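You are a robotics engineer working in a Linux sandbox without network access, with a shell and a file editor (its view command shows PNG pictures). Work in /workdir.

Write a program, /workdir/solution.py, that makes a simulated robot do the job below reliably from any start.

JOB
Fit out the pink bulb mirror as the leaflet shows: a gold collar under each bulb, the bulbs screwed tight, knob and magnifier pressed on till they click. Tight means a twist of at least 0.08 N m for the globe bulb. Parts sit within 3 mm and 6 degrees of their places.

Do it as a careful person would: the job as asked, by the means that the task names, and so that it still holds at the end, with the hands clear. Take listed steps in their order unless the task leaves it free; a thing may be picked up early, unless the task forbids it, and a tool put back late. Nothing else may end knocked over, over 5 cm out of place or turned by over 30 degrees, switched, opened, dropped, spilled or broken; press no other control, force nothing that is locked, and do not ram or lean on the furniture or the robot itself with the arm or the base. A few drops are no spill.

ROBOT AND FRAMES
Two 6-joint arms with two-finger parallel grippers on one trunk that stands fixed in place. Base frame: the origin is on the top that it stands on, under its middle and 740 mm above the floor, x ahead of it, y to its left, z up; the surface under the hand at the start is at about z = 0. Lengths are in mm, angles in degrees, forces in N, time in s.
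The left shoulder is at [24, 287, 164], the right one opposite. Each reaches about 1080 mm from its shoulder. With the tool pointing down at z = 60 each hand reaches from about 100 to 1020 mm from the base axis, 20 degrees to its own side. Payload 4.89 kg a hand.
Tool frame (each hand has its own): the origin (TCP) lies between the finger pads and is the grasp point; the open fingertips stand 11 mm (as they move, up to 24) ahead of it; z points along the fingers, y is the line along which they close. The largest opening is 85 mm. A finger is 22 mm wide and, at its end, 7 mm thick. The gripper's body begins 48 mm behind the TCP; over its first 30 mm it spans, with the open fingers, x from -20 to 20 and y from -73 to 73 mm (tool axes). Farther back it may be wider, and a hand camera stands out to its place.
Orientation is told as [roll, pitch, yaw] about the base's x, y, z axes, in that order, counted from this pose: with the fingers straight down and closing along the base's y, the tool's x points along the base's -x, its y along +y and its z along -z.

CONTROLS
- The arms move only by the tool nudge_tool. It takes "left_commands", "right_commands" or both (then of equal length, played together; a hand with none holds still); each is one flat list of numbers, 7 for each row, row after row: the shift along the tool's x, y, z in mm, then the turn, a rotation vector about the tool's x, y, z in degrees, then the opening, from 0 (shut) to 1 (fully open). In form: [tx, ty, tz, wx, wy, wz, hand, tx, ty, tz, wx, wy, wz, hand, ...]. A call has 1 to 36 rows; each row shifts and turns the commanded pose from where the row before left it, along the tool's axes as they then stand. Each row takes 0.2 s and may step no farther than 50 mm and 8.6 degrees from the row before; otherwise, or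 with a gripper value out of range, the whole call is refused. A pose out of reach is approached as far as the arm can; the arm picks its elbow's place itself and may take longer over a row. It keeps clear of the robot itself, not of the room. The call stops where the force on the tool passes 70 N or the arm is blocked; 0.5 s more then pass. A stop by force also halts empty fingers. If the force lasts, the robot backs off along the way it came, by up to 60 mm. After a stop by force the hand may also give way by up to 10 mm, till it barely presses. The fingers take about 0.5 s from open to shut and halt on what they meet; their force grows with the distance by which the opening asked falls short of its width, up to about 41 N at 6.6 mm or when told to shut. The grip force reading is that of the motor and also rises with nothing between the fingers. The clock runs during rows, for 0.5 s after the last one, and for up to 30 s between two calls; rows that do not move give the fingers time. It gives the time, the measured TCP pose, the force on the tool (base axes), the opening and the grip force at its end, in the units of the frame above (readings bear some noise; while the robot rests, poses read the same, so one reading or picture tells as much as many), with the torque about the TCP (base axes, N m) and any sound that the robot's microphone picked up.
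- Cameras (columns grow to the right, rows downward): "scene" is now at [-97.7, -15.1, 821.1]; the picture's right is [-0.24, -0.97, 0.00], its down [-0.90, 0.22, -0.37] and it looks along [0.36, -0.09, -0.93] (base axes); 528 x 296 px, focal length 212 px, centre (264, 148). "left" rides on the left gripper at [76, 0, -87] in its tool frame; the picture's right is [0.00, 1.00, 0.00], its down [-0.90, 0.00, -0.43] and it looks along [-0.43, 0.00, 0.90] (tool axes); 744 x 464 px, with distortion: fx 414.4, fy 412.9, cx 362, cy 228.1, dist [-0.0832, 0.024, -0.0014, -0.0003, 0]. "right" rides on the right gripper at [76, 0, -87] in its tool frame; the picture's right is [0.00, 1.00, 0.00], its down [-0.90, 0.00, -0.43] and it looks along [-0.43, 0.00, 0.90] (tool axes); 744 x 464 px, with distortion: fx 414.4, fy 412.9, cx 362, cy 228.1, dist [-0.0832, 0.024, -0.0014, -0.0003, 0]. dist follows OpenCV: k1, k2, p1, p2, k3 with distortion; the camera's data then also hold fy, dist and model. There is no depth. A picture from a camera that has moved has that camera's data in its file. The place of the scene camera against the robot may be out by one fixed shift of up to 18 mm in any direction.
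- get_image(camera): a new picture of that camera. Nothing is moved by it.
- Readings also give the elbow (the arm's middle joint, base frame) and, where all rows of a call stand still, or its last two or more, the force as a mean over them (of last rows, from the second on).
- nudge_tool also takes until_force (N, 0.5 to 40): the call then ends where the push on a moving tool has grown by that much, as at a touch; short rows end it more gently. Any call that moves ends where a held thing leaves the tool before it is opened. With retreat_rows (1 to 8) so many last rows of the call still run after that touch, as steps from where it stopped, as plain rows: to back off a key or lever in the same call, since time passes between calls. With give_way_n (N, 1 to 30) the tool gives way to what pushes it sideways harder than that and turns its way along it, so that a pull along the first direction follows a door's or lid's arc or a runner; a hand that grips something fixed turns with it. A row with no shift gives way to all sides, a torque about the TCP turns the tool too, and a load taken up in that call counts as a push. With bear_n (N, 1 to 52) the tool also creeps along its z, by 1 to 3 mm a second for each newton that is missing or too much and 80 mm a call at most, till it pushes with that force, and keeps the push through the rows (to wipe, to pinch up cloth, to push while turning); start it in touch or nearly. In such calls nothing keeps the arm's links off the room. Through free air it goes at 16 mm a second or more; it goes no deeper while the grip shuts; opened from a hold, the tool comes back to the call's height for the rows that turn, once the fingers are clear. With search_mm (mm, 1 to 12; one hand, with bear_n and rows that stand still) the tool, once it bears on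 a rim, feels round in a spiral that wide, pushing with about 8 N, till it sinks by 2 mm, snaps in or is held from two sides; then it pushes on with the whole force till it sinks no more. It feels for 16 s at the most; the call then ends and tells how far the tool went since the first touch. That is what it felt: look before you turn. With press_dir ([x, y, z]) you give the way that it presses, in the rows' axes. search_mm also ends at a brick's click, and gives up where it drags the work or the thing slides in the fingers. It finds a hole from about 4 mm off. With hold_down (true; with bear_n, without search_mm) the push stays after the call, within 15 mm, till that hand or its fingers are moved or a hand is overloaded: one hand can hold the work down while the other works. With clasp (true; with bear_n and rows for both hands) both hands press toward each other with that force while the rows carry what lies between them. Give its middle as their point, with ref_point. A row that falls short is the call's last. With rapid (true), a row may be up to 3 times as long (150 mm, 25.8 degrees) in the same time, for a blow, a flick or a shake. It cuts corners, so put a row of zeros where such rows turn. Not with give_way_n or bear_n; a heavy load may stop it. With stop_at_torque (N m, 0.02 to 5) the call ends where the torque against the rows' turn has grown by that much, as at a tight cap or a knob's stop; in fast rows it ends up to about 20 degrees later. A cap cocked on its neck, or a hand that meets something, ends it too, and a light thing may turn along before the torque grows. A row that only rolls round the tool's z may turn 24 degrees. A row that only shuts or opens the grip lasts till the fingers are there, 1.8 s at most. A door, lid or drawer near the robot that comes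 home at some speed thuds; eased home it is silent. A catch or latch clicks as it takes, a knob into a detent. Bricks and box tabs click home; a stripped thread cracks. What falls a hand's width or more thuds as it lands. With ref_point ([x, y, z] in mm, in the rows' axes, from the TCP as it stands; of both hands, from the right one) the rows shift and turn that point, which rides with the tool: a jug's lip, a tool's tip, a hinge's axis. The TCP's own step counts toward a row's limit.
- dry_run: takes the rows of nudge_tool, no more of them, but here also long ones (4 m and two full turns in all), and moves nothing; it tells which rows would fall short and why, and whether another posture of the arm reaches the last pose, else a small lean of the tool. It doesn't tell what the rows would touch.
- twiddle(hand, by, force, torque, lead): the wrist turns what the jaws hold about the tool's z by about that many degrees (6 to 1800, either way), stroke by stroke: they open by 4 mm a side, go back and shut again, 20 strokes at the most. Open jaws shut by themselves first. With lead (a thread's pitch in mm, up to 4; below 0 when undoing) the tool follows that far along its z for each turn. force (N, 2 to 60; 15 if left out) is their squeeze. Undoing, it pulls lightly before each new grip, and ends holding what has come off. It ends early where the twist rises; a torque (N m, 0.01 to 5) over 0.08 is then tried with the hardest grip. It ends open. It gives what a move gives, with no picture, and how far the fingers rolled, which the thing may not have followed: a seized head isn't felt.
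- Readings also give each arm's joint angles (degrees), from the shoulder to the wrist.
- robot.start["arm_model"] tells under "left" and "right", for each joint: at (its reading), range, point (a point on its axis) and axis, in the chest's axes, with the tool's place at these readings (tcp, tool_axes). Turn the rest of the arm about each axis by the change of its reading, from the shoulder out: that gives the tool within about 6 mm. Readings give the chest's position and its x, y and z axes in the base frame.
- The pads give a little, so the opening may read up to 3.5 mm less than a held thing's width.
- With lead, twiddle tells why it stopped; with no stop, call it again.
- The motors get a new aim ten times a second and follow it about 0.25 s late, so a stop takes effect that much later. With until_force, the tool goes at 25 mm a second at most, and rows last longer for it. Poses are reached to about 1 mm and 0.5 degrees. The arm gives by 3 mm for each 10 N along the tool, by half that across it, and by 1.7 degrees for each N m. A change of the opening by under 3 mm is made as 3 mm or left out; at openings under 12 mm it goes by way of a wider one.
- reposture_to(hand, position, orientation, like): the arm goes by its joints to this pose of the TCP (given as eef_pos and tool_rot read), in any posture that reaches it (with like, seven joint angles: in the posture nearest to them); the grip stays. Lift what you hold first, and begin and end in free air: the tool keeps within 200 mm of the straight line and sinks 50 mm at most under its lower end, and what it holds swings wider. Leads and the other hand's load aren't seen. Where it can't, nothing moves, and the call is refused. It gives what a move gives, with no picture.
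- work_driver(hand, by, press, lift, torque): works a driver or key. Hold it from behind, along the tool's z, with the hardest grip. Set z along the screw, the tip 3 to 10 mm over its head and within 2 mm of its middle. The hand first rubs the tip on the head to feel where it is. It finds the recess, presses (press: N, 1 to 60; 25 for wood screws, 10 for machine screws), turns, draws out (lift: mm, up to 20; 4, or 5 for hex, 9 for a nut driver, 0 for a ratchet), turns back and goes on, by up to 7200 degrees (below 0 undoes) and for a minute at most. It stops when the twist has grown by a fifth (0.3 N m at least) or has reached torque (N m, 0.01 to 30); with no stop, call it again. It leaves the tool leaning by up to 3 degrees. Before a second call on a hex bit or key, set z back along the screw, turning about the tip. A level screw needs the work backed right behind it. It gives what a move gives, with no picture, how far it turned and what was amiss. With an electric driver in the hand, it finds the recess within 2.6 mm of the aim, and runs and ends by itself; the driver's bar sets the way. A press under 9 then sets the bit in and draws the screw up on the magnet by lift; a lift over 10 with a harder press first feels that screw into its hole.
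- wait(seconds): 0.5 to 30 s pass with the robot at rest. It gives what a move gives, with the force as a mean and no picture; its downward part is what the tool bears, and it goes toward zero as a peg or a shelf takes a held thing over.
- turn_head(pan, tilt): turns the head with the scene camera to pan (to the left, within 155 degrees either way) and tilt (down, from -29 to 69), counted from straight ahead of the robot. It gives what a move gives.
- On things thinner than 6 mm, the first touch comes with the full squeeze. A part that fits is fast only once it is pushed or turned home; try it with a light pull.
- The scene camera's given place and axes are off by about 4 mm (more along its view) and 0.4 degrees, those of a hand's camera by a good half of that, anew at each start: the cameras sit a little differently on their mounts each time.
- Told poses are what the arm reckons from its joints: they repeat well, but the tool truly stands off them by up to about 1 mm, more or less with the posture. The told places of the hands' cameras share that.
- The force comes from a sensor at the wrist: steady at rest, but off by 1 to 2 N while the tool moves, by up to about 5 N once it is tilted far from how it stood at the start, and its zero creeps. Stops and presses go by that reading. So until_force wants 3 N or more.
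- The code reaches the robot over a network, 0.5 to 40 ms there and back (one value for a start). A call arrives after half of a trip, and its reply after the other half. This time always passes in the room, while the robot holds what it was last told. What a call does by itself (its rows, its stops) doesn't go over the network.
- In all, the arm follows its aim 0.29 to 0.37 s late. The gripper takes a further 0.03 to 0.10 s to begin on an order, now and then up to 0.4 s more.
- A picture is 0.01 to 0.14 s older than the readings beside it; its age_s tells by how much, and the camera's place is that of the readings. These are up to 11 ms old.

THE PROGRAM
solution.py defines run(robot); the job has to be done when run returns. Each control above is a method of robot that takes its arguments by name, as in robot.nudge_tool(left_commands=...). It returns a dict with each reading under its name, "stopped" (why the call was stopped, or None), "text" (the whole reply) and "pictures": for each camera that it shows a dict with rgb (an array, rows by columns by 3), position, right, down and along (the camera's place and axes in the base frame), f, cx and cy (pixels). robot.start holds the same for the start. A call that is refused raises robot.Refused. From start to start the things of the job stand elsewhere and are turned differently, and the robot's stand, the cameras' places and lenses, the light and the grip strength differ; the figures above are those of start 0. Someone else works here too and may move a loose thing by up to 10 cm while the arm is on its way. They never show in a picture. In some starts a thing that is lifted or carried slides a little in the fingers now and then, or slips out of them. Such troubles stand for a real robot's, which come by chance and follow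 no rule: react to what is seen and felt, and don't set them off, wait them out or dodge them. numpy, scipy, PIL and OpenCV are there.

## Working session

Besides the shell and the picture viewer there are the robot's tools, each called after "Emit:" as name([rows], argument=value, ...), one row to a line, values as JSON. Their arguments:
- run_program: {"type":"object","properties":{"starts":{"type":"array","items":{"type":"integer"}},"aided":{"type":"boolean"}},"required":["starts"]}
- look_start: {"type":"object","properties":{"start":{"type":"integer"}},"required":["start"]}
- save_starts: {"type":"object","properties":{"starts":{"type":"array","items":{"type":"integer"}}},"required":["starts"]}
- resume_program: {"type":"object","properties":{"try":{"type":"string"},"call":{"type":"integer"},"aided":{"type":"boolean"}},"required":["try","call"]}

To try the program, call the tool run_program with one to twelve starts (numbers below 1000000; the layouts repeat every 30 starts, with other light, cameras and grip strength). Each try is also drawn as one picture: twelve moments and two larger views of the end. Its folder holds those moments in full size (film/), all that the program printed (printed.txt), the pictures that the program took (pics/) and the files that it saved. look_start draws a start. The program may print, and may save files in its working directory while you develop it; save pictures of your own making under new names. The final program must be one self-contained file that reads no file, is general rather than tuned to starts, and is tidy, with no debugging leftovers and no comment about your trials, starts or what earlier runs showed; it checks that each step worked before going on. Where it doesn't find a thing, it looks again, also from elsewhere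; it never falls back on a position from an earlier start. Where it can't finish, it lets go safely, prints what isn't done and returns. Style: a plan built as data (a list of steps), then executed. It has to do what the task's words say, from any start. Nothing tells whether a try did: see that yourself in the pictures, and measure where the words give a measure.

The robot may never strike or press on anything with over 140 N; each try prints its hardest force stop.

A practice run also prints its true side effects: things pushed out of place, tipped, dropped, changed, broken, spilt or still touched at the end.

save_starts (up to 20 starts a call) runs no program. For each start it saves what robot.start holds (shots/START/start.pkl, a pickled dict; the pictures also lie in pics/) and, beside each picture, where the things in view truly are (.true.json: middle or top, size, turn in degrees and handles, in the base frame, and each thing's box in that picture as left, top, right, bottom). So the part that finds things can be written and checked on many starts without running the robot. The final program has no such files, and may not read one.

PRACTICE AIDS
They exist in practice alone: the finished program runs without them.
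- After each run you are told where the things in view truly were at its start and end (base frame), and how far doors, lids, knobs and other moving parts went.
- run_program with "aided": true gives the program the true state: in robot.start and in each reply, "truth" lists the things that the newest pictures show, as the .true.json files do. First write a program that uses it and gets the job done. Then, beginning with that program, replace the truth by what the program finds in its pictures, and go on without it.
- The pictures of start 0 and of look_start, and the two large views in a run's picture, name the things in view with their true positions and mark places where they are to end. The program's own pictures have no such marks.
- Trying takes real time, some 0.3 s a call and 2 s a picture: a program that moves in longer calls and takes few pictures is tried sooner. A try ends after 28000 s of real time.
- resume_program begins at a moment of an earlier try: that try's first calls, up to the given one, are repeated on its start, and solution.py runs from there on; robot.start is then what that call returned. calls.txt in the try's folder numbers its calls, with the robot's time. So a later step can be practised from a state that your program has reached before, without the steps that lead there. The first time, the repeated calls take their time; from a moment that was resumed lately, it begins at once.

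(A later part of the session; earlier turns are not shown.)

```bash
cd /workdir; cat src/a_geo.py src/b_arm.py src/c_view.py src/e_shape.py
```

```text
"""Fit out the pink bulb mirror: collars, dimmer knob, magnifier and bulbs, in the leaflet's order.

One arm works at a time while the other is stowed. Everything is found with the hand cameras, by
fitting the parts' known shapes to the edges in the pictures. Lengths are in mm, angles in degrees.
"""
from contextlib import suppress
from dataclasses import dataclass
from functools import cached_property, partial
from itertools import product
from typing import Callable

import cv2
import numpy as np
from scipy.spatial.transform import Rotation

# ------------------------------------------------------------------------------------------------
# Poses: 4 x 4 matrices, singly or in stacks
# ------------------------------------------------------------------------------------------------

X, Y, Z = np.eye(3)
DOWN = np.diag([-1.0, 1, -1, 1])
MIRRORED = np.diag([1.0, -1, 1, 1])


def shift(offset):
    offset = np.asarray(offset, float)
    pose = np.broadcast_to(np.eye(4), offset.shape[:-1] + (4, 4)).copy()
    pose[..., :3, 3] = offset
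    return pose


def turn(axis, angle=1.0):
    vector = np.asarray(angle, float)[..., None] * axis
    pose = shift(np.zeros(vector.shape))
    matrices = Rotation.from_rotvec(vector.reshape(-1, 3), degrees=True).as_matrix()
    pose[..., :3, :3] = matrices.reshape(vector.shape + (3,))
    return pose


def turn_vector(pose):
    return Rotation.from_matrix(pose[..., :3, :3]).as_rotvec(degrees=True)


def turn_onto(source, target):
    """The least turn that takes one unit vector onto another."""
    axis = np.cross(source, target)
    if length(axis) < 1e-9:
        axis = square_to(source)
    return turn(unit(axis), angle_between(source, target))


def levelled(pose, axis, spot):
    """The pose brought to a spot, with its z turned onto an axis by the least turn."""
    return shift(spot) @ turn_onto(axis_of(pose), axis) @ shift(-origin(pose)) @ pose


def inverse(pose):
    return np.linalg.inv(pose)


def origin(pose):
    return pose[..., :3, 3]


def axis_of(pose):
    return pose[..., :3, 2]


def rotate(pose, vectors):
    return np.asarray(vectors, float) @ np.swapaxes(pose[..., :3, :3], -1, -2)


def place(pose, points):
    points = np.asarray(points, float)
    return rotate(pose, points) + (origin(pose)[..., None, :] if points.ndim > 1 else origin(pose))


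def length(vectors):
    return np.sqrt(np.einsum("...i,...i", vectors, vectors))


def unit(vectors):
    vectors = np.asarray(vectors, float)
    return vectors / np.maximum(length(vectors), 1e-9)[..., None]


def square_to(vector):
    return unit(np.cross(vector, X if abs(vector[0]) < 0.9 else Y))


def angle_between(first, second):
    return np.degrees(np.arccos(np.clip(np.einsum("...i,...i", first, second), -1, 1)))


def wrapped(angle):
    return (angle + 180) % 360 - 180


def circle(count):
    angles = np.linspace(0, 2 * np.pi, count, endpoint=False)
    return np.stack([np.cos(angles), np.sin(angles), 0 * angles], -1)


def grid(*values):
    """Every combination of the values, as one flat array for each of them."""
    return [column.ravel().astype(float) for column in np.meshgrid(*values, indexing="ij")]


def straight(start, goal, step):
    """Poses along the straight way from start (left out) to goal."""
    way, twist = origin(goal) - origin(start), turn_vector(inverse(start) @ goal)
    count = max(1, int(np.ceil(max(length(way) / step, length(twist) / 8))))
    shares = np.arange(1, count + 1) / count
    return shift(shares[:, None] * way) @ start @ turn(twist, shares)


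# ------------------------------------------------------------------------------------------------
# Obstacles: each gives the distance of points from it, below zero inside
# ------------------------------------------------------------------------------------------------

def box(pose, low, high):
    back, middle, half = inverse(pose), np.add(high, low) / 2, np.subtract(high, low) / 2

    def distance(points):
        beyond = np.abs(place(back, points) - middle) - half
        return length(np.maximum(beyond, 0)) + np.minimum(beyond.max(-1), 0)
    return distance


def drum(pose, radius, bottom, top):
    back = inverse(pose)

    def distance(points):
        local = place(back, points)
        out = length(local[..., :2]) - radius
        over = np.abs(local[..., 2] - (top + bottom) / 2) - (top - bottom) / 2
        return np.hypot(np.maximum(out, 0), np.maximum(over, 0)) + np.minimum(np.maximum(out, over), 0)
    return distance


def rod(start, end, radius):
    start, way = np.asarray(start, float), np.subtract(end, start)

    def distance(points):
        share = np.clip((points - start) @ way / max(way @ way, 1e-9), 0, 1)
        return length(points - start - share[..., None] * way) - radius
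    return distance


def table(points):
    return points[..., 2]


def beads(start, end, radius, spacing=None):
    """A row of spheres (x, y, z, radius) from start to end."""
    count = int(np.ceil(length(np.subtract(end, start)) / (spacing or radius))) + 1
    return np.c_[np.linspace(start, end, count), np.full(count, radius)]


def moved(pose, spheres):
    centres = place(pose, spheres[:, :3])
    return np.concatenate([centres, np.broadcast_to(spheres[:, 3:], centres.shape[:-1] + (1,))], -1)


def clearance(spheres, obstacles):
    """The least gap between each set of spheres and the obstacles."""
    gaps = np.full(spheres.shape[:-2], np.inf)
    for distance in obstacles:
        gaps = np.minimum(gaps, (distance(spheres[..., :3]) - spheres[..., 3]).min(-1))
    return gaps


# ------------------------------------------------------------------------------------------------
# The robot's body. The left arm is the mirror image of the right one.
# ------------------------------------------------------------------------------------------------

SHOULDER = np.array([60, -420, 163.9])
UPPER_ARM, FOREARM, WRIST_ASIDE, WRIST_AHEAD, TOOL_REACH = 425, 392, 134, 100, 242
JOINT_LOW = np.array([-168, -92, 22, -62, 18, -173])
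JOINT_HIGH = np.array([168, 108, 163, 268, 162, 173])
STOWED = np.array([-160, -10, 90, 80, 90, 0.0])
READY = np.array([15, -22, 108, 86, 90, 0.0])
FULL_OPENING = 85.0
CAMERA = np.array([76, 0, -87.0])
CAMERA_LEAN = 25.3
CAMERA_SIGHT = rotate(turn(Y, -CAMERA_LEAN), Z)
OTHER = {"left": "right", "right": "left"}

LINKS = [
    beads((0, 0, -150), (0, 0, 20), 64),
    np.r_[beads((0, 38, 0), (0, 158, 0), 60), beads((0, 138, 50), (0, 138, 400), 52)],
    np.r_[beads((0, 27, 0), (0, 147, 0), 56), beads((0, 7, 50), (0, 7, 390), 40)],
    np.r_[beads((0, -13, 0), (0, 127, 0), 41), beads((-20, 134, 0), (80, 134, 0), 41)],
    beads((0, 0, 20), (0, 0, -110), 41),
]
GRIPPER_BODY = np.array([(0, 0, -128, 40), (0, 0, -104, 40), (0, 0, -84, 30), (-44, 0, -103, 28),
                         (82, 0, -98, 22), (55, 0, -108, 13), (0, 48, -70, 27), (0, -48, -70, 27)], float)
HEAD_POLE = [drum(np.eye(4), 48, 0, 88), box(np.eye(4), (-115, -24, 80), (80, 24, 110)),
             rod((-10, 0, 100), (-150, 0, 760), 24), rod((-150, 0, 840), (-90, 0, 840), 90)]


def upright(yaw, pitch=0.0):
    """The tool pointing down, pitched and then turned about the vertical."""
    return turn(Z, yaw) @ turn(Y, pitch) @ DOWN


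def fingertip(opening):
    """How far the fingertips stand ahead of the TCP: they advance as they shut."""
    return min(24.2, np.sqrt(57.15 ** 2 - (opening / 2 - 4.9) ** 2) - 32.4)


def finger(opening):
    """Spheres over the surface of the finger on the tool's +y side."""
    side, tip = opening / 2, fingertip(opening)
    rows = [beads((x, side + y, tip), (x, side + y, tip - 36), 0, 6) for x in (-11, 0, 11) for y in (0, 7.5)]
    for x in (-7, 7):
        rows += [beads((x, side + 10, tip - 7), (x, side + 17, tip - 36), 0, 6),
                 beads((x, side + 10, tip - 42), (x, side + 25, tip - 51), 8),
                 beads((x, side + 26, tip - 59), (x, 61, -84), 8)]
    return np.concatenate(rows)


def gripper(opening):
    """Spheres that make up the gripper, in the tool's frame."""
    one = finger(opening)
    return np.r_[one, one * (1, -1, 1, 1), GRIPPER_BODY + (0, 0, 0, 3)]


def as_right(hand, pose):
    return pose if hand == "right" else MIRRORED @ pose @ MIRRORED


def foot_of(hand):
    return SHOULDER * (1, 1 if hand == "right" else -1, 0)


def chain(joints):
    """The poses of the right arm's links, and last of its tool."""
    q = np.moveaxis(np.asarray(joints, float), -1, 0)
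    poses = [shift(SHOULDER) @ turn(Z, q[0])]
    for step in (turn(Y, q[1]), shift(UPPER_ARM * Z) @ turn(Y, q[2]), shift(FOREARM * Z) @ turn(Y, -q[3]),
                 shift((WRIST_AHEAD, WRIST_ASIDE, 0)) @ turn(X, 90 - q[4]),
                 shift(-TOOL_REACH * Z) @ DOWN @ turn(Z, q[5])):
        poses.append(poses[-1] @ step)
    return poses


def tool_at(hand, joints):
    return as_right(hand, chain(joints)[-1])


def joints_for(hand, tools):
    """Joint angles for a stack of tool poses, elbow up; NaN where a pose is out of reach."""
    tools = as_right(hand, tools)
    along = axis_of(tools)
    wrist = origin(tools) - TOOL_REACH * along - SHOULDER
    radius = length(wrist[:, :2])
    with np.errstate(invalid="ignore", divide="ignore"):
        pan = np.arctan2(wrist[:, 1], wrist[:, 0]) - np.arcsin(WRIST_ASIDE / radius)
        ahead = np.stack([np.cos(pan), np.sin(pan), 0 * pan], -1)
        aside = np.cross(Z, ahead)
        link = unit(np.cross(along, aside))
        inner = wrist - WRIST_AHEAD * link
        out, up = (inner * ahead).sum(1), inner[:, 2]
        elbow = np.arccos((out ** 2 + up ** 2 - UPPER_ARM ** 2 - FOREARM ** 2) / (2 * UPPER_ARM * FOREARM))
        lift = np.arctan2(out, up) - np.arctan2(FOREARM * np.sin(elbow), UPPER_ARM + FOREARM * np.cos(elbow))
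        dip = np.arctan2(-link[:, 2], (link * ahead).sum(1))
        swing = np.arccos((along * aside).sum(1))
        roll = np.arctan2((link * tools[:, :3, 1]).sum(1), -(link * tools[:, :3, 0]).sum(1))
        joints = np.degrees(np.stack([pan, lift, elbow, lift + elbow - dip, swing, roll], -1))
    joints[np.isnan(joints).any(1) | (radius < WRIST_ASIDE + 15)] = np.nan
    return joints


def joint_room(joints):
    """How far the joints are from the ends of their ranges, with a degree counted as 3 mm."""
    return 3 * np.minimum(joints - JOINT_LOW, JOINT_HIGH - joints).min(1)


def link_spheres(hand, joints):
    spheres = np.concatenate([moved(pose, link) for pose, link in zip(chain(joints), LINKS)], -2)
    return spheres if hand == "right" else spheres * (1, -1, 1, 1)


def self_clearance(joints):
    """The gap between the outer end of an arm and its own inner links."""
    poses = chain(joints)
    links = [moved(pose, link) for pose, link in zip(poses, LINKS)]
    body = moved(poses[-1], np.r_[GRIPPER_BODY, [(0, 35, -10, 30), (0, -35, -10, 30)]])
    gaps = []
    for outer, inner in ((links[3:] + [body], links[:2]), ([links[4], body], links[2:3])):
        first, second = np.concatenate(outer, -2)[:, :, None], np.concatenate(inner, -2)[:, None]
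        gaps.append((length(first[..., :3] - second[..., :3]) - first[..., 3] - second[..., 3]).min((1, 2)))
    return np.minimum(*gaps)


def robot_around(hand):
    """What the working arm has to keep clear of on the robot: the head's pole and the other arm's base."""
    base = shift(foot_of(OTHER[hand]))
    return [drum(base, 76, 0, 25), drum(base, 64, 0, 245)] + HEAD_POLE


# ------------------------------------------------------------------------------------------------
# Pictures
# ------------------------------------------------------------------------------------------------

FAINT_EDGE, GLARE = 4.0, 220
EDGE_BINS = 8
SIGHT_STEPS = np.cumsum(np.linspace(0.7, 12, 40))
CHART_HEIGHT, CHART_STEP = 15.0, 1.25
CHART_LOW, CHART_HIGH = np.array([-120, -640]), np.array([760, 640])


def sample(image, pixels):
    """The image's values at pixels (column, row) of any shape; zero outside."""
    flat = pixels.reshape(-1, 2).astype(np.float32)
    padded = np.r_[flat, np.zeros((64 - len(flat) % 64, 2), np.float32)].reshape(-1, 64, 2)
    values = cv2.remap(image, padded, None, cv2.INTER_LINEAR).reshape((-1,) + image.shape[2:])
    return values[:len(flat)].reshape(pixels.shape[:-1] + image.shape[2:])


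def slopes(image):
    return cv2.Sobel(image, -1, 1, 0, scale=1 / 8), cv2.Sobel(image, -1, 0, 1, scale=1 / 8)


def edge_field(image):
    """For each pixel, a complex number: twice the edge's normal angle, and its clearness from 0 to 1."""
    across, down = slopes(image)
    field = (across ** 2 - down ** 2).sum(-1) + 2j * (across * down).sum(-1)
    return field / (np.abs(field) + FAINT_EDGE ** 2)


class View:
    """One picture of a hand camera, with the tool's pose and opening at that moment."""

    def __init__(self, picture, tool, opening, mount):
        self.tool = tool
        self.rgb = cv2.GaussianBlur(picture["rgb"].astype(np.float32), (0, 0), 0.7)
        self.slopes = slopes(self.rgb)
        self.glare = cv2.erode(np.uint8(self.rgb.mean(-1) > GLARE), np.ones((5, 5), np.uint8))
        self.focus = np.array([picture["f"], picture["fy"]])
        self.centre = np.array([picture["cx"], picture["cy"]])
        self.distortion = np.asarray(picture["dist"], float)
        self.told = shift(picture["position"])
        self.told[:3, :3] = Rotation.from_matrix(np.c_[picture["right"], picture["down"], picture["along"]]).as_matrix()
        self.remount(mount)
        self.clear = self.beside_fingers(opening)

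    def remount(self, mount):
        """Allow for how the camera truly sits against its told place."""
        self.camera = self.told @ mount
        self.eye = origin(self.camera)

    def project(self, points):
        local = (points - self.eye) @ self.camera[:3, :3]
        depth = np.maximum(local[..., 2], 1)
        x, y = np.clip(local[..., 0] / depth, -1.5, 1.5), np.clip(local[..., 1] / depth, -1.5, 1.5)
        k1, k2, p1, p2, k3 = self.distortion
        square = x * x + y * y
        swell = 1 + square * (k1 + square * (k2 + square * k3)) + 2 * (p1 * y + p2 * x)
        return np.stack([x * swell + p2 * square, y * swell + p1 * square], -1) * self.focus + self.centre

    def beside_fingers(self, opening):
        """A mask of the pixels that the fingers don't cover."""
        mask = np.zeros(self.rgb.shape[:2], np.uint8)
        mask[3:-3, 3:-3] = 1
        one = finger(opening)
        bulge = np.r_[np.eye(3), -np.eye(3)]
        for spheres in (one, one * (1, -1, 1, 1)):
            for group in (spheres[spheres[:, 2] > fingertip(opening) - 44], spheres[spheres[:, 3] > 0]):
                points = group[:, None, :3] + (group[:, None, 3:] + 2.5) * bulge
                pixels = self.project(place(self.tool, points.reshape(-1, 3)))
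                cv2.fillConvexPoly(mask, cv2.convexHull(pixels.round().astype(np.int32)), 0)
        return mask

    def covers(self, point, margin=0):
        pixel = self.project(point)
        return bool((pixel > -margin).all() and (pixel < np.array(self.clear.shape[::-1]) + margin).all())

    def shows(self, points, blockers=()):
        """Which points are in the picture with no finger or blocker in front of them."""
        shown = sample(self.clear, self.project(points)) > 0
        if len(blockers) and shown.any():
            middle = points[shown].mean(0)
            sight = middle + SIGHT_STEPS[:, None] * unit(self.eye - middle)
            width = length(points[shown] - middle).max() + 5
            rays = points[shown, None] + SIGHT_STEPS[:, None] * unit(self.eye - points[shown])[:, None]
            gaps = [distance(rays).min(-1) for distance in blockers if distance(sight).min() < width]
            shown[shown] = np.min(gaps + [np.zeros(len(rays))], 0) > -0.3
        return shown

    def colours(self, points, blockers=()):
        return sample(self.rgb, self.project(points[self.shows(points, blockers)]))

    def normals(self, points, tangents):
        """Where points of an outline are in the picture, and the directions across it there."""
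        pixels = self.project(points)
        along = unit(self.project(points + 0.3 * tangents) - pixels)
        return pixels, np.stack([along[..., 1], -along[..., 0]], -1)

    def strength(self, pixels, normals):
        """How steeply the colour changes along the normals, less its change at right angles to them."""
        across, down = (sample(slope, pixels) for slope in self.slopes)
        x, y = normals[..., :1], normals[..., 1:]
        return np.maximum(length(across * x + down * y) - 0.7 * length(across * y - down * x), 0)

    def nearest_edges(self, pixels, normals, reach):
        """For each pixel, how far along its normal the likeliest edge is, and how clear that is."""
        offsets = np.arange(-reach - 1, reach + 1.01, 0.5)
        strength = self.strength(pixels[:, None] + offsets[:, None] * normals[:, None], normals[:, None])
        before, at, after = strength[:, :-2], strength[:, 1:-1], strength[:, 2:]
        clearness = np.where((at > before) & (at >= after), at ** 2 / (at ** 2 + FAINT_EDGE ** 2), 0)
        merit = clearness * at ** 0.3 * np.exp(-0.7 * (offsets[1:-1] / reach) ** 2)
        best = np.arange(len(pixels)), merit.argmax(1)
        between = 0.25 * (after - before)[best] / np.maximum((2 * at - before - after)[best], 1e-6)
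        return offsets[1:-1][best[1]] + np.clip(between, -0.25, 0.25), clearness[best]

    def steepness(self, points):
        """The steepest change of colour within a few pixels of each point; infinite where it doesn't show."""
        steepest = cv2.dilate(np.hypot(*(length(slope) for slope in self.slopes)), np.ones((7, 7), np.uint8))
        return np.where(self.shows(points), sample(steepest, self.project(points)), np.inf)

    def edge_maps(self, spread):
        """For each direction, how much likelier than chance an edge is within so many pixels."""
        field = edge_field(self.rgb)
        maps = []
        for angle in np.arange(EDGE_BINS) * 2 * np.pi / EDGE_BINS:
            agreeing = np.clip(3 * (field * np.exp(-1j * angle)).real - 2, 0, 1).astype(np.float32)
            disc = cv2.getStructuringElement(cv2.MORPH_ELLIPSE, (2 * spread + 1,) * 2)
            maps.append((cv2.dilate(cv2.blur(agreeing, (2, 2)), disc) - 0.4) * self.clear)
        return np.array(maps, np.float32)

    @cached_property
    def chart(self):
        """The edges of the picture as seen from straight above: the lowest corner, and the edge field."""
        reach = 1.15 * (self.eye[2] - CHART_HEIGHT)
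        low, high = np.maximum(self.eye[:2] - reach, CHART_LOW), np.minimum(self.eye[:2] + reach, CHART_HIGH)
        y, x = np.meshgrid(*(np.arange(low[i], high[i], CHART_STEP) for i in (1, 0)), indexing="ij")
        pixels = self.project(np.stack([x, y, np.full(x.shape, CHART_HEIGHT)], -1))
        clear = cv2.erode(sample(self.clear, pixels), np.ones((3, 3), np.uint8))
        return low, edge_field(sample(self.rgb, pixels)) * clear

    def circles(self, radius, height, least):
        """Level circles of this radius at this height that show at least so clearly: (clearness, centre)."""
        low, field = self.chart
        scale = (self.eye[2] - CHART_HEIGHT) / max(self.eye[2] - height, 60)
        size = radius * scale / CHART_STEP
        y, x = np.mgrid[-int(size) - 3:int(size) + 4, -int(size) - 3:int(size) + 4]
        ring = np.exp(-0.5 * (np.hypot(x, y) - size) ** 2 + 2j * np.arctan2(y, x))
        ring /= np.abs(ring).sum()
        votes = cv2.filter2D(np.float32(field.real), -1, ring.real) + cv2.filter2D(np.float32(field.imag), -1, ring.imag)
        rows, columns = np.nonzero((votes >= least) & (votes == cv2.dilate(votes, np.ones((15, 15), np.uint8))))
        charted = np.c_[low + np.c_[columns, rows] * CHART_STEP, np.full(len(rows), CHART_HEIGHT)]
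        return list(zip(votes[rows, columns], self.eye + (charted - self.eye) / scale))

# ------------------------------------------------------------------------------------------------
# Shapes, and fitting them to pictures. An outline is a pair: points, and the tangents there.
# ------------------------------------------------------------------------------------------------

EDGE_SCATTER, VIEW_SLACK = 1.5, 0.5


def joined(outlines):
    return tuple(np.concatenate(column) for column in zip(*outlines))


def carried(pose, outline):
    return place(pose, outline[0]), rotate(pose, outline[1])


def hoop(radius, height, spacing=2.5):
    ring = circle(max(8, int(2 * np.pi * radius / spacing)))
    return radius * ring + height * Z, np.cross(Z, ring)


def line(start, end, spacing):
    way = np.subtract(end, start, dtype=float)
    count = max(1, int(round(length(way) / spacing)))
    return start + (np.arange(count)[:, None] + 0.5) / count * way, np.tile(unit(way), (count, 1))


def oblong(low, high, height, spacing):
    corners = np.array([(low[0], low[1], height), (high[0], low[1], height),
                        (high[0], high[1], height), (low[0], high[1], height)], float)
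    return joined(line(start, end, spacing) for start, end in zip(corners, np.roll(corners, -1, 0)))


class Turned:
    """A solid of revolution about z: a closed profile of (radius, height), with a ball at the origin if given."""
    GRAIN, MARGIN = 0.25, 8

    def __init__(self, profile, rims, flanks, ball=0.0):
        self.profile, self.ball = np.array(profile, float), ball
        self.rims = [hoop(*self.profile[index]) for index in rims]
        self.flanks = [self.profile[index:index + 2] for index in flanks]
        self.radius, self.top = np.maximum(self.profile.max(0), ball)
        self.spheres = np.r_[[(*point, 0) for corner in self.profile for point in hoop(*corner, 9)[0]], [(0, 0, 0, ball)]]
        self.high = np.array([self.radius, self.top]) + self.MARGIN
        self.low = np.array([-self.high[0], min(self.profile[:, 1].min(), -ball) - self.MARGIN])
        inside = np.zeros(self.cells(self.high)[::-1] + 1, np.uint8)
        for side in (1, -1):
            cv2.fillPoly(inside, [self.cells(self.profile * (side, 1))], 1)
        if ball:
            cv2.circle(inside, self.cells(np.zeros(2)), int(ball / self.GRAIN), 1, -1)
        gaps = [cv2.distanceTransform(mask, cv2.DIST_L2, cv2.DIST_MASK_PRECISE) for mask in (1 - inside, inside)]
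        self.gaps = (gaps[0] - np.maximum(gaps[1] - 1, 0)) * self.GRAIN

    def cells(self, points):
        return ((points - self.low) / self.GRAIN).round().astype(np.int32)

    def solid(self, pose):
        back = inverse(pose)

        def distance(points):
            local = place(back, points)
            flat = np.stack([length(local[..., :2]), local[..., 2]], -1)
            near = np.clip(flat, self.low, self.high)
            cells = self.cells(near)
            return self.gaps[cells[..., 1], cells[..., 0]] + length(flat - near)
        return distance

    def outline(self, eye):
        """The rims, and the contours that the flanks and the ball have from this eye."""
        outlines = list(self.rims)
        out, aside = unit(eye * (1, 1, 0)), unit(np.cross(Z, eye))
        for (r0, z0), (r1, z1) in self.flanks:
            cosine = (r0 + (r1 - r0) / (z1 - z0) * (eye[2] - z0)) / max(length(eye[:2]), 1e-6)
            for sine in np.sqrt(1 - cosine ** 2) * np.array([1, -1]) if abs(cosine) < 0.98 else ():
                spoke = cosine * out + sine * aside
                outlines.append(line(r0 * spoke + z0 * Z, r1 * spoke + z1 * Z, 1.5))
        if self.ball:
            share = self.ball / length(eye)
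            outlines.append(carried(turn_onto(Z, unit(eye)), hoop(self.ball * np.sqrt(1 - share ** 2), self.ball * share)))
        return joined(outlines)

    def seen(self, pose, view, blockers=()):
        """The part of the outline that shows in a view, in the shape's own frame."""
        points, tangents = self.outline(place(inverse(pose), view.eye))
        shown = view.shows(place(pose, points), [self.solid(pose), *blockers])
        return points[shown], tangents[shown]


class Assembly:
    """A thing of blocks with turned pieces on them; its sketch is a sparse outline to search for."""

    def __init__(self, edges, blocks, pieces=(), sketch=None):
        self.edges, self.blocks, self.pieces, self.sketch = edges, blocks, pieces, sketch

    def solids(self, pose):
        return ([box(pose @ where, low, high) for where, low, high in self.blocks]
                + [piece.solid(pose @ where) for where, piece in self.pieces])

    def seen(self, pose, view, blockers=()):
        shown = view.shows(place(pose, self.edges[0]), [*self.solids(pose), *blockers])
        outlines = [(self.edges[0][shown], self.edges[1][shown])]
        return joined(outlines + [carried(where, piece.seen(pose @ where, view, blockers)) for where, piece in self.pieces])


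@dataclass
class Fit:
    """A fitted pose, with the share of the outline that lies on edges."""
    pose: np.ndarray
    support: float


def nudged(pose, change, axes=np.eye(4)):
    """The pose shifted along, and turned about, axes through its own origin."""
    return (shift(origin(pose) + rotate(axes, change[:3])) @ turn(rotate(axes, change[3:]))
            @ shift(-origin(pose)) @ pose)


def fit(shape, pose, views, slack, reaches=(5, 3, 2, 1.5), blockers=(), axes=np.eye(4), mount_slack=None):
    """Move a shape till its outline lies on the views' edges.

    slack tells by how much the pose may be off, along and about the axes. With mount_slack, the
    camera's place on its mount is fitted too. Each picture as a whole may be off by a pixel or so,
    and an edge that is missing in glare doesn't count against the fit.
    """
    slack = np.r_[slack, np.zeros(6) if mount_slack is None else mount_slack, np.full(2 * len(views), VIEW_SLACK)]
    steps = np.eye(len(slack))[slack > 0]
    stiffness = np.diag((EDGE_SCATTER / slack[slack > 0]) ** 2)
    mounts = [inverse(view.told) @ view.camera for view in views]

    def posed(change):
        if mount_slack is not None:
            for view, mount in zip(views, mounts):
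                view.remount(mount @ nudged(np.eye(4), change[6:12]))
        return nudged(pose, change[:6], axes)

    def pixels_of(outlines, change):
        now = posed(change)
        return [view.project(place(now, outline[0])) + slip
                for view, outline, slip in zip(views, outlines, change[12:].reshape(-1, 2))]

    change = np.zeros(len(slack))
    for reach in reaches:
        now = posed(change)
        outlines = [shape.seen(now, view, blockers) for view in views]
        pixels = pixels_of(outlines, change)
        normals = [view.normals(*carried(now, outline))[1] for view, outline in zip(views, outlines)]
        offsets, clearness = joined(view.nearest_edges(*pair, reach) for view, *pair in zip(views, pixels, normals))
        if len(offsets) < 20:
            return Fit(now, 0.0)
        dazzled = np.concatenate([sample(view.glare, spots) for view, spots in zip(views, pixels)])
        pixels, normals = np.concatenate(pixels), np.concatenate(normals)
        rates = np.array([((np.concatenate(pixels_of(outlines, change + 0.01 * step)) - pixels) * normals).sum(1) / 0.01
                          for step in steps]).T
        misses = offsets
        for _ in range(4):
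            weighted = rates.T * clearness / (1 + (misses / (0.4 * reach)) ** 2) ** 2
            amounts = np.linalg.solve(weighted @ rates + stiffness, weighted @ offsets - stiffness @ steps @ change)
            misses = offsets - rates @ amounts
        change += amounts @ steps
    matched = clearness * (np.abs(misses) < 1)
    excused = min(0.3, np.mean(dazzled * (1 - matched)))
    return Fit(posed(change), matched.mean() / (1 - excused))


def rank(outline, poses, views, spread):
    """For each pose, how well the outline meets edges in the views, give or take so many pixels."""
    scores = np.zeros(len(poses))
    for view in views:
        maps = view.edge_maps(spread)
        for chunk in np.array_split(np.arange(len(poses)), len(poses) // 2000 + 1):
            pixels, normals = view.normals(*carried(poses[chunk], outline))
            bins = np.round(np.arctan2(normals[..., 1], normals[..., 0]) * EDGE_BINS / np.pi).astype(int) % EDGE_BINS
            cells = np.clip(pixels.round().astype(int), 0, np.array(maps.shape[:0:-1]) - 1)
            scores[chunk] += maps[bins, cells[..., 1], cells[..., 0]].sum(1)
    return scores


def hunt(shape, guess, views, spans, blockers=()):
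    """Search the table for a big thing, so far (along x, along y, turned) from the guess."""
    poses = guess[None]
    for step in (9, 3):
        x, y, yaw = grid(*(np.arange(-span, span + 1e-3, size) for span, size in zip(spans, (step, step, 0.4 * step))))
        poses = (shift(np.c_[x, y, 0 * x])[:, None] @ poses @ turn(Z, yaw)[:, None]).reshape(-1, 4, 4)
        scores = rank(shape.sketch, poses, views, spread=step // 2 + 1)
        poses, spans = poses[np.argsort(-scores)[:40]], (6, 6, 2.4)
    return fit(shape, poses[0], views, (5, 5, 0, 0, 0, 3), blockers=blockers)
```

```bash
cd /workdir; cat src/f_kit.py src/g_find.py
```

```text
# ------------------------------------------------------------------------------------------------
# The kit's measures
# ------------------------------------------------------------------------------------------------

FRAME_TOP, SOCKET_TOP, RACK_TOP = 28.0, 52.0, 30.0
SOCKETS = [shift((u, v, 0)) for u, v in ((0, 102), (118, 60), (-118, 60), (118, -45), (-118, -45))]
SHAFT, STUD = shift((62, -104, 0)), shift((-55, -102, 0))
GLOBE, BULB_TIP = 22.5, 55.5
RACK_HOLES = [shift((57.8 * place_in_row, 0, 0)) for place_in_row in range(-2, 3)]
BULB_LYING, LEAFLET_LEAN = turn(Y, 71.8), turn(Y, 28.6)

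SOCKET_SHAPE = Turned([(13, 28), (13, 50.3), (11.6, 52), (8.8, 52), (7.3, 50.3), (7.3, 28)], (0, 1, 4), (0,))
SHAFT_SHAPE = Turned([(7, 28), (7, 31), (3, 31), (3, 42.8), (2, 44), (0, 44), (0, 28)], (1,), (2,))
STUD_SHAPE = Turned([(9, 28), (9, 31), (5, 31), (5, 37.8), (4, 39), (0, 39), (0, 28)], (1,), (2,))
GLOBE_SHAPE = Turned([(0, 0)], (), (), GLOBE)
GLASS_EDGE = oblong((-83.3, -65.3), (83.3, 68.9), 29.5, 4)
FRAME = Assembly(
    GLASS_EDGE, [(np.eye(4), (-150, -135, 0), (150, 135, FRAME_TOP))],
    [(where, SOCKET_SHAPE) for where in SOCKETS] + [(SHAFT, SHAFT_SHAPE), (STUD, STUD_SHAPE)],
    sketch=joined([oblong((-149, -134), (149, 134), FRAME_TOP, 35), oblong((-83.3, -65.3), (83.3, 68.9), 29.5, 30)]
                  + [carried(where, hoop(7.3, 50.3, 6)) for where in SOCKETS]))
RACK = Assembly(
    joined([oblong((-142, -28), (142, 28), RACK_TOP, 5)] + [carried(hole, hoop(7.6, RACK_TOP)) for hole in RACK_HOLES]),
    [(np.eye(4), (-142, -28, 0), (142, 28, RACK_TOP))],
    sketch=joined([oblong((-142, -28), (142, 28), RACK_TOP, 25)]
                  + [carried(hole, hoop(7.6, RACK_TOP, 6)) for hole in RACK_HOLES]))
LEAFLET = Assembly(
    carried(LEAFLET_LEAN @ turn(Y, -90), oblong((0, -210), (302, 210), 0, 8)),
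    [(LEAFLET_LEAN, (0, -210, 0), (5, 210, 302)), (np.eye(4), (0, -210, 0), (193, 210, 3))],
    sketch=carried(LEAFLET_LEAN @ turn(Y, -90), oblong((0, -210), (302, 210), 0, 22)))


def is_gold(colours):
    return np.percentile(colours[:, 1] / (colours[:, 2] + 5), 75) > 1.15


def is_slate(colours):
    red, _, blue = np.median(colours, 0)
    return red < 1.05 * blue and red < 200 and colours.sum(1).std() < 0.16 * colours.sum(1).mean()


def is_white(colours):
    middle = np.median(colours, 0)
    return middle.mean() > 135 and middle.max() < 1.4 * middle.min() and colours.mean(1).std() < 55


@dataclass(frozen=True, eq=False)
class Kind:
    """A kind of loose part. rim is its plainest circle (radius, height); skin, points that show its colour."""
    name: str
    count: int
    shape: Turned
    rim: tuple
    skin: np.ndarray
    has_colour: Callable


COLLAR = Kind("collar", 5, Turned([(13.6, 0), (22, 0), (22, 9.6), (18, 14), (13.6, 14)], (1, 2, 3, 4), (1,)),
              (22, 8), np.r_[hoop(15.8, 14)[0], hoop(20, 11.9)[0]], is_gold)
KNOB = Kind("knob", 1, Turned([(0, 0), (14, 0.5), (14, 17.3), (12.5, 19), (0, 19)], (1, 2, 3), (1,)),
            (13.7, 17), np.r_[hoop(4, 19)[0], hoop(9, 19)[0]], is_slate)
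MAGNIFIER = Kind("magnifier", 1, Turned([(0, 0), (26, 0), (26, 12.7), (25, 14), (23, 14), (0, 14)], (1, 2, 4), (1,)),
                 (25.5, 12), hoop(24.3, 14)[0], is_white)
BULB = Kind("bulb", 5, Turned([(0, -BULB_TIP), (2.5, -BULB_TIP), (6.9, -51), (6.9, -33), (9.5, -33), (10.7, -26.5),
                               (17.6, -14), (0, 0)], (4,), (1, 2, 4, 5), GLOBE),
            (GLOBE, 0), np.r_[hoop(8, 21.2)[0], hoop(15, 17)[0]], is_white)
KINDS = (COLLAR, KNOB, MAGNIFIER, BULB)


@dataclass(eq=False)
class Part:
    """A part at a pose, and how well the pictures bear that out."""
    kind: Kind
    pose: np.ndarray
    support: float = 1.0

    @property
    def middle(self):
        return place(self.pose, self.kind.rim[1] * Z)

    @property
    def solid(self):
        return self.kind.shape.solid(self.pose)
# ------------------------------------------------------------------------------------------------
# Finding loose parts
# ------------------------------------------------------------------------------------------------

LEAST_VOTE = 0.36
POOR_SUPPORT, LEAST_SUPPORT, FAIR_SUPPORT, GOOD_SUPPORT = 0.3, 0.42, 0.55, 0.7


def directions(step):
    """Unit vectors spread evenly over the sphere, about so many degrees apart."""
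    index = np.arange(int(41253 / step ** 2)) + 0.5
    up, around = 1 - 2 * index / len(index), index * np.pi * (3 - np.sqrt(5))
    return np.c_[np.sqrt(1 - up ** 2) * np.cos(around), np.sqrt(1 - up ** 2) * np.sin(around), up]


def globe_centre(centre, eye, views):
    """Where along the sight line through centre the views agree best on a globe."""
    centres = eye + (centre - eye) * ((np.arange(GLOBE, 100, 2.0) - eye[2]) / (centre[2] - eye[2]))[:, None]
    scores = -0.02 * np.abs(centres[:, 2] - GLOBE)
    for view in views:
        facing = turn_onto(Z, unit(view.eye - centre))
        ring, tangents = carried(facing, hoop(GLOBE, 0, 4))
        points = (centres[:, None] + ring).reshape(-1, 3)
        offsets, clearness = view.nearest_edges(*view.normals(points, np.tile(tangents, (len(centres), 1))), 3)
        scores += ((clearness * np.exp(-0.3 * offsets ** 2) - 0.3) * view.shows(points)).reshape(len(centres), -1).sum(1)
    return centres[scores.argmax()]


def cap_direction(centre, views, caps, likeliest):
    """Of the directions, the one along which a neck and a cap of the globe's tint stand out of it."""
    stations, radii = np.array([(24, 12), (28, 10.4), (32, 9.6), (36, 7), (40, 7), (44, 7), (48, 7), (51, 7)]).T
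    spine = centre + stations[:, None] * caps[:, None]
    scores = -np.minimum(angle_between(caps, likeliest) / 20, 1)
    for view in views:
        sight = unit(spine - view.eye)
        aside = unit(np.cross(caps[:, None], sight))
        contrasts = [length(np.subtract(*(sample(view.rgb, view.project(spine + side * (radii + off)[:, None] * aside))
                                          for off in (-3, 3)))) for side in (1, -1)]
        contrast = np.minimum(*contrasts)
        tint = length(np.subtract(*(unit(sample(view.rgb, view.project(points))) for points in (spine, centre))))
        shown = view.shows(spine) & (length(np.cross(centre - spine, sight)) > GLOBE + 1)
        scores += ((contrast / (contrast + 30) / (1 + (tint / 0.13) ** 4) - 0.4) * shown).sum(1)
    return caps[scores.argmax()]


def fit_bulb(centre, views, blockers):
    caps = directions(4)
    caps = caps[(centre[2] + BULB_TIP * caps[:, 2] > 0) & (caps[:, 2] < 0.7)]
    pose = shift(centre) @ turn_onto(-Z, cap_direction(centre, views, caps, -Z))
    return fit(BULB.shape, pose, views, (6, 6, 6, 8, 8, 8), blockers=blockers)


def has_colour(kind, pose, view, blockers):
    if kind is BULB:
        pose = shift(origin(pose)) @ turn_onto(Z, unit(view.eye - origin(pose)))
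    skin = place(pose, kind.skin)
    shown = view.colours(skin)
    return len(shown) > 0.5 * len(skin) and kind.has_colour(shown) and view.shows(skin, blockers).mean() > 0.5


def is_borne(kind, pose, supports):
    """Whether the table, or else one of the supports, is near enough to hold a part up there, and none is in its place."""
    lowest, least, most = (GLOBE + 4, GLOBE - 10, GLOBE + 22) if kind is BULB else (3, -3, 3)
    gap = min(distance(origin(pose)) for distance in supports)
    return gap > least and (origin(pose)[2] < lowest or gap < most)


def find_parts(views, supports, blockers, kinds=KINDS, near=None):
    """The parts that the views show, best first; with near (a point and a distance), only those there."""
    found = []
    for kind in kinds:
        bases = (GLOBE, 35, 50, 65) if kind is BULB else (0, FRAME_TOP)
        circles = [(vote, centre, view) for view, base in product(views, bases)
                   for vote, centre in view.circles(kind.rim[0], base + kind.rim[1], LEAST_VOTE)]
        for _, centre, view in sorted(circles, key=lambda circle: -circle[0]):
            pose = shift(centre - kind.rim[1] * Z)
            elsewhere = near is not None and length((centre - near[0])[:2]) > near[1]
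            known = any(part.kind is kind and part.support > FAIR_SUPPORT
                        and length(np.cross(part.middle - view.eye, unit(centre - view.eye))) < 16 for part in found)
            if elsewhere or known or not is_borne(kind, pose, supports) or not has_colour(kind, pose, view, blockers):
                continue
            seeing = [other for other in views if other.covers(centre, 20)]
            if kind is BULB:
                result = fit_bulb(globe_centre(centre, view.eye, seeing), seeing, blockers)
            else:
                result = fit(kind.shape, pose, seeing, (4, 4, 0.3, 0, 0, 0), blockers=blockers)
            if result.support > LEAST_SUPPORT and is_borne(kind, result.pose, supports):
                found.append(Part(kind, result.pose, result.support))
    kept = []
    for part in sorted(found, key=lambda part: -part.support):
        if all(length((part.middle - other.middle)[:2]) > 28 for other in kept):
            kept.append(part)
    return kept


def around(pose, spread, axes=np.eye(4)):
    """Poses up to so far along and about the axes from this one, the nearest first."""
    changes = np.stack(grid(*(np.unique(np.array([-1, -0.5, 0, 0.5, 1]) * most) for most in spread)), -1)
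    return [nudged(pose, change, axes) for change in changes[np.argsort(length(changes), kind="stable")]]


def refit(shape, starts, views, slack, blockers=(), axes=np.eye(4)):
    """Fit a shape from one start after another till a fit is good; of the others, those near the first start are preferred."""
    def merit(result):
        change = inverse(starts[0]) @ result.pose
        return result.support - 0.015 * length(origin(change)) - 0.005 * length(turn_vector(change))

    results = []
    for start in starts:
        results.append(fit(shape, start, views, slack, (7, 4, 2.5, 1.5), blockers, axes))
        if merit(results[-1]) > GOOD_SUPPORT:
            break
    return max(results, key=merit)


def fit_held(part, view):
    """Where a part, thought to be at its pose in the tool's frame, truly sits between the fingers."""
    starts = around(view.tool @ part.pose, (12, 0, 10, 0, 0, 0), view.tool)
    slack = (2, 1.5, 2, 0.2, 2, 0.2)
    if part.kind is BULB:
        caps, likeliest = directions(3), -axis_of(starts[0])
        caps = caps[angle_between(caps, likeliest) < 40]
        starts = around(starts[0], (0, 0, 0, 5, 5, 0), starts[0])[:5] + [
            levelled(start, -cap_direction(origin(start), [view], caps, likeliest), origin(start)) for start in starts] + starts[1:]
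        slack = (2, 1.5, 2, 4, 4, 4)
    result = refit(part.kind.shape, starts, [view], slack, axes=view.tool)
    return Part(part.kind, inverse(view.tool) @ result.pose, result.support)
```

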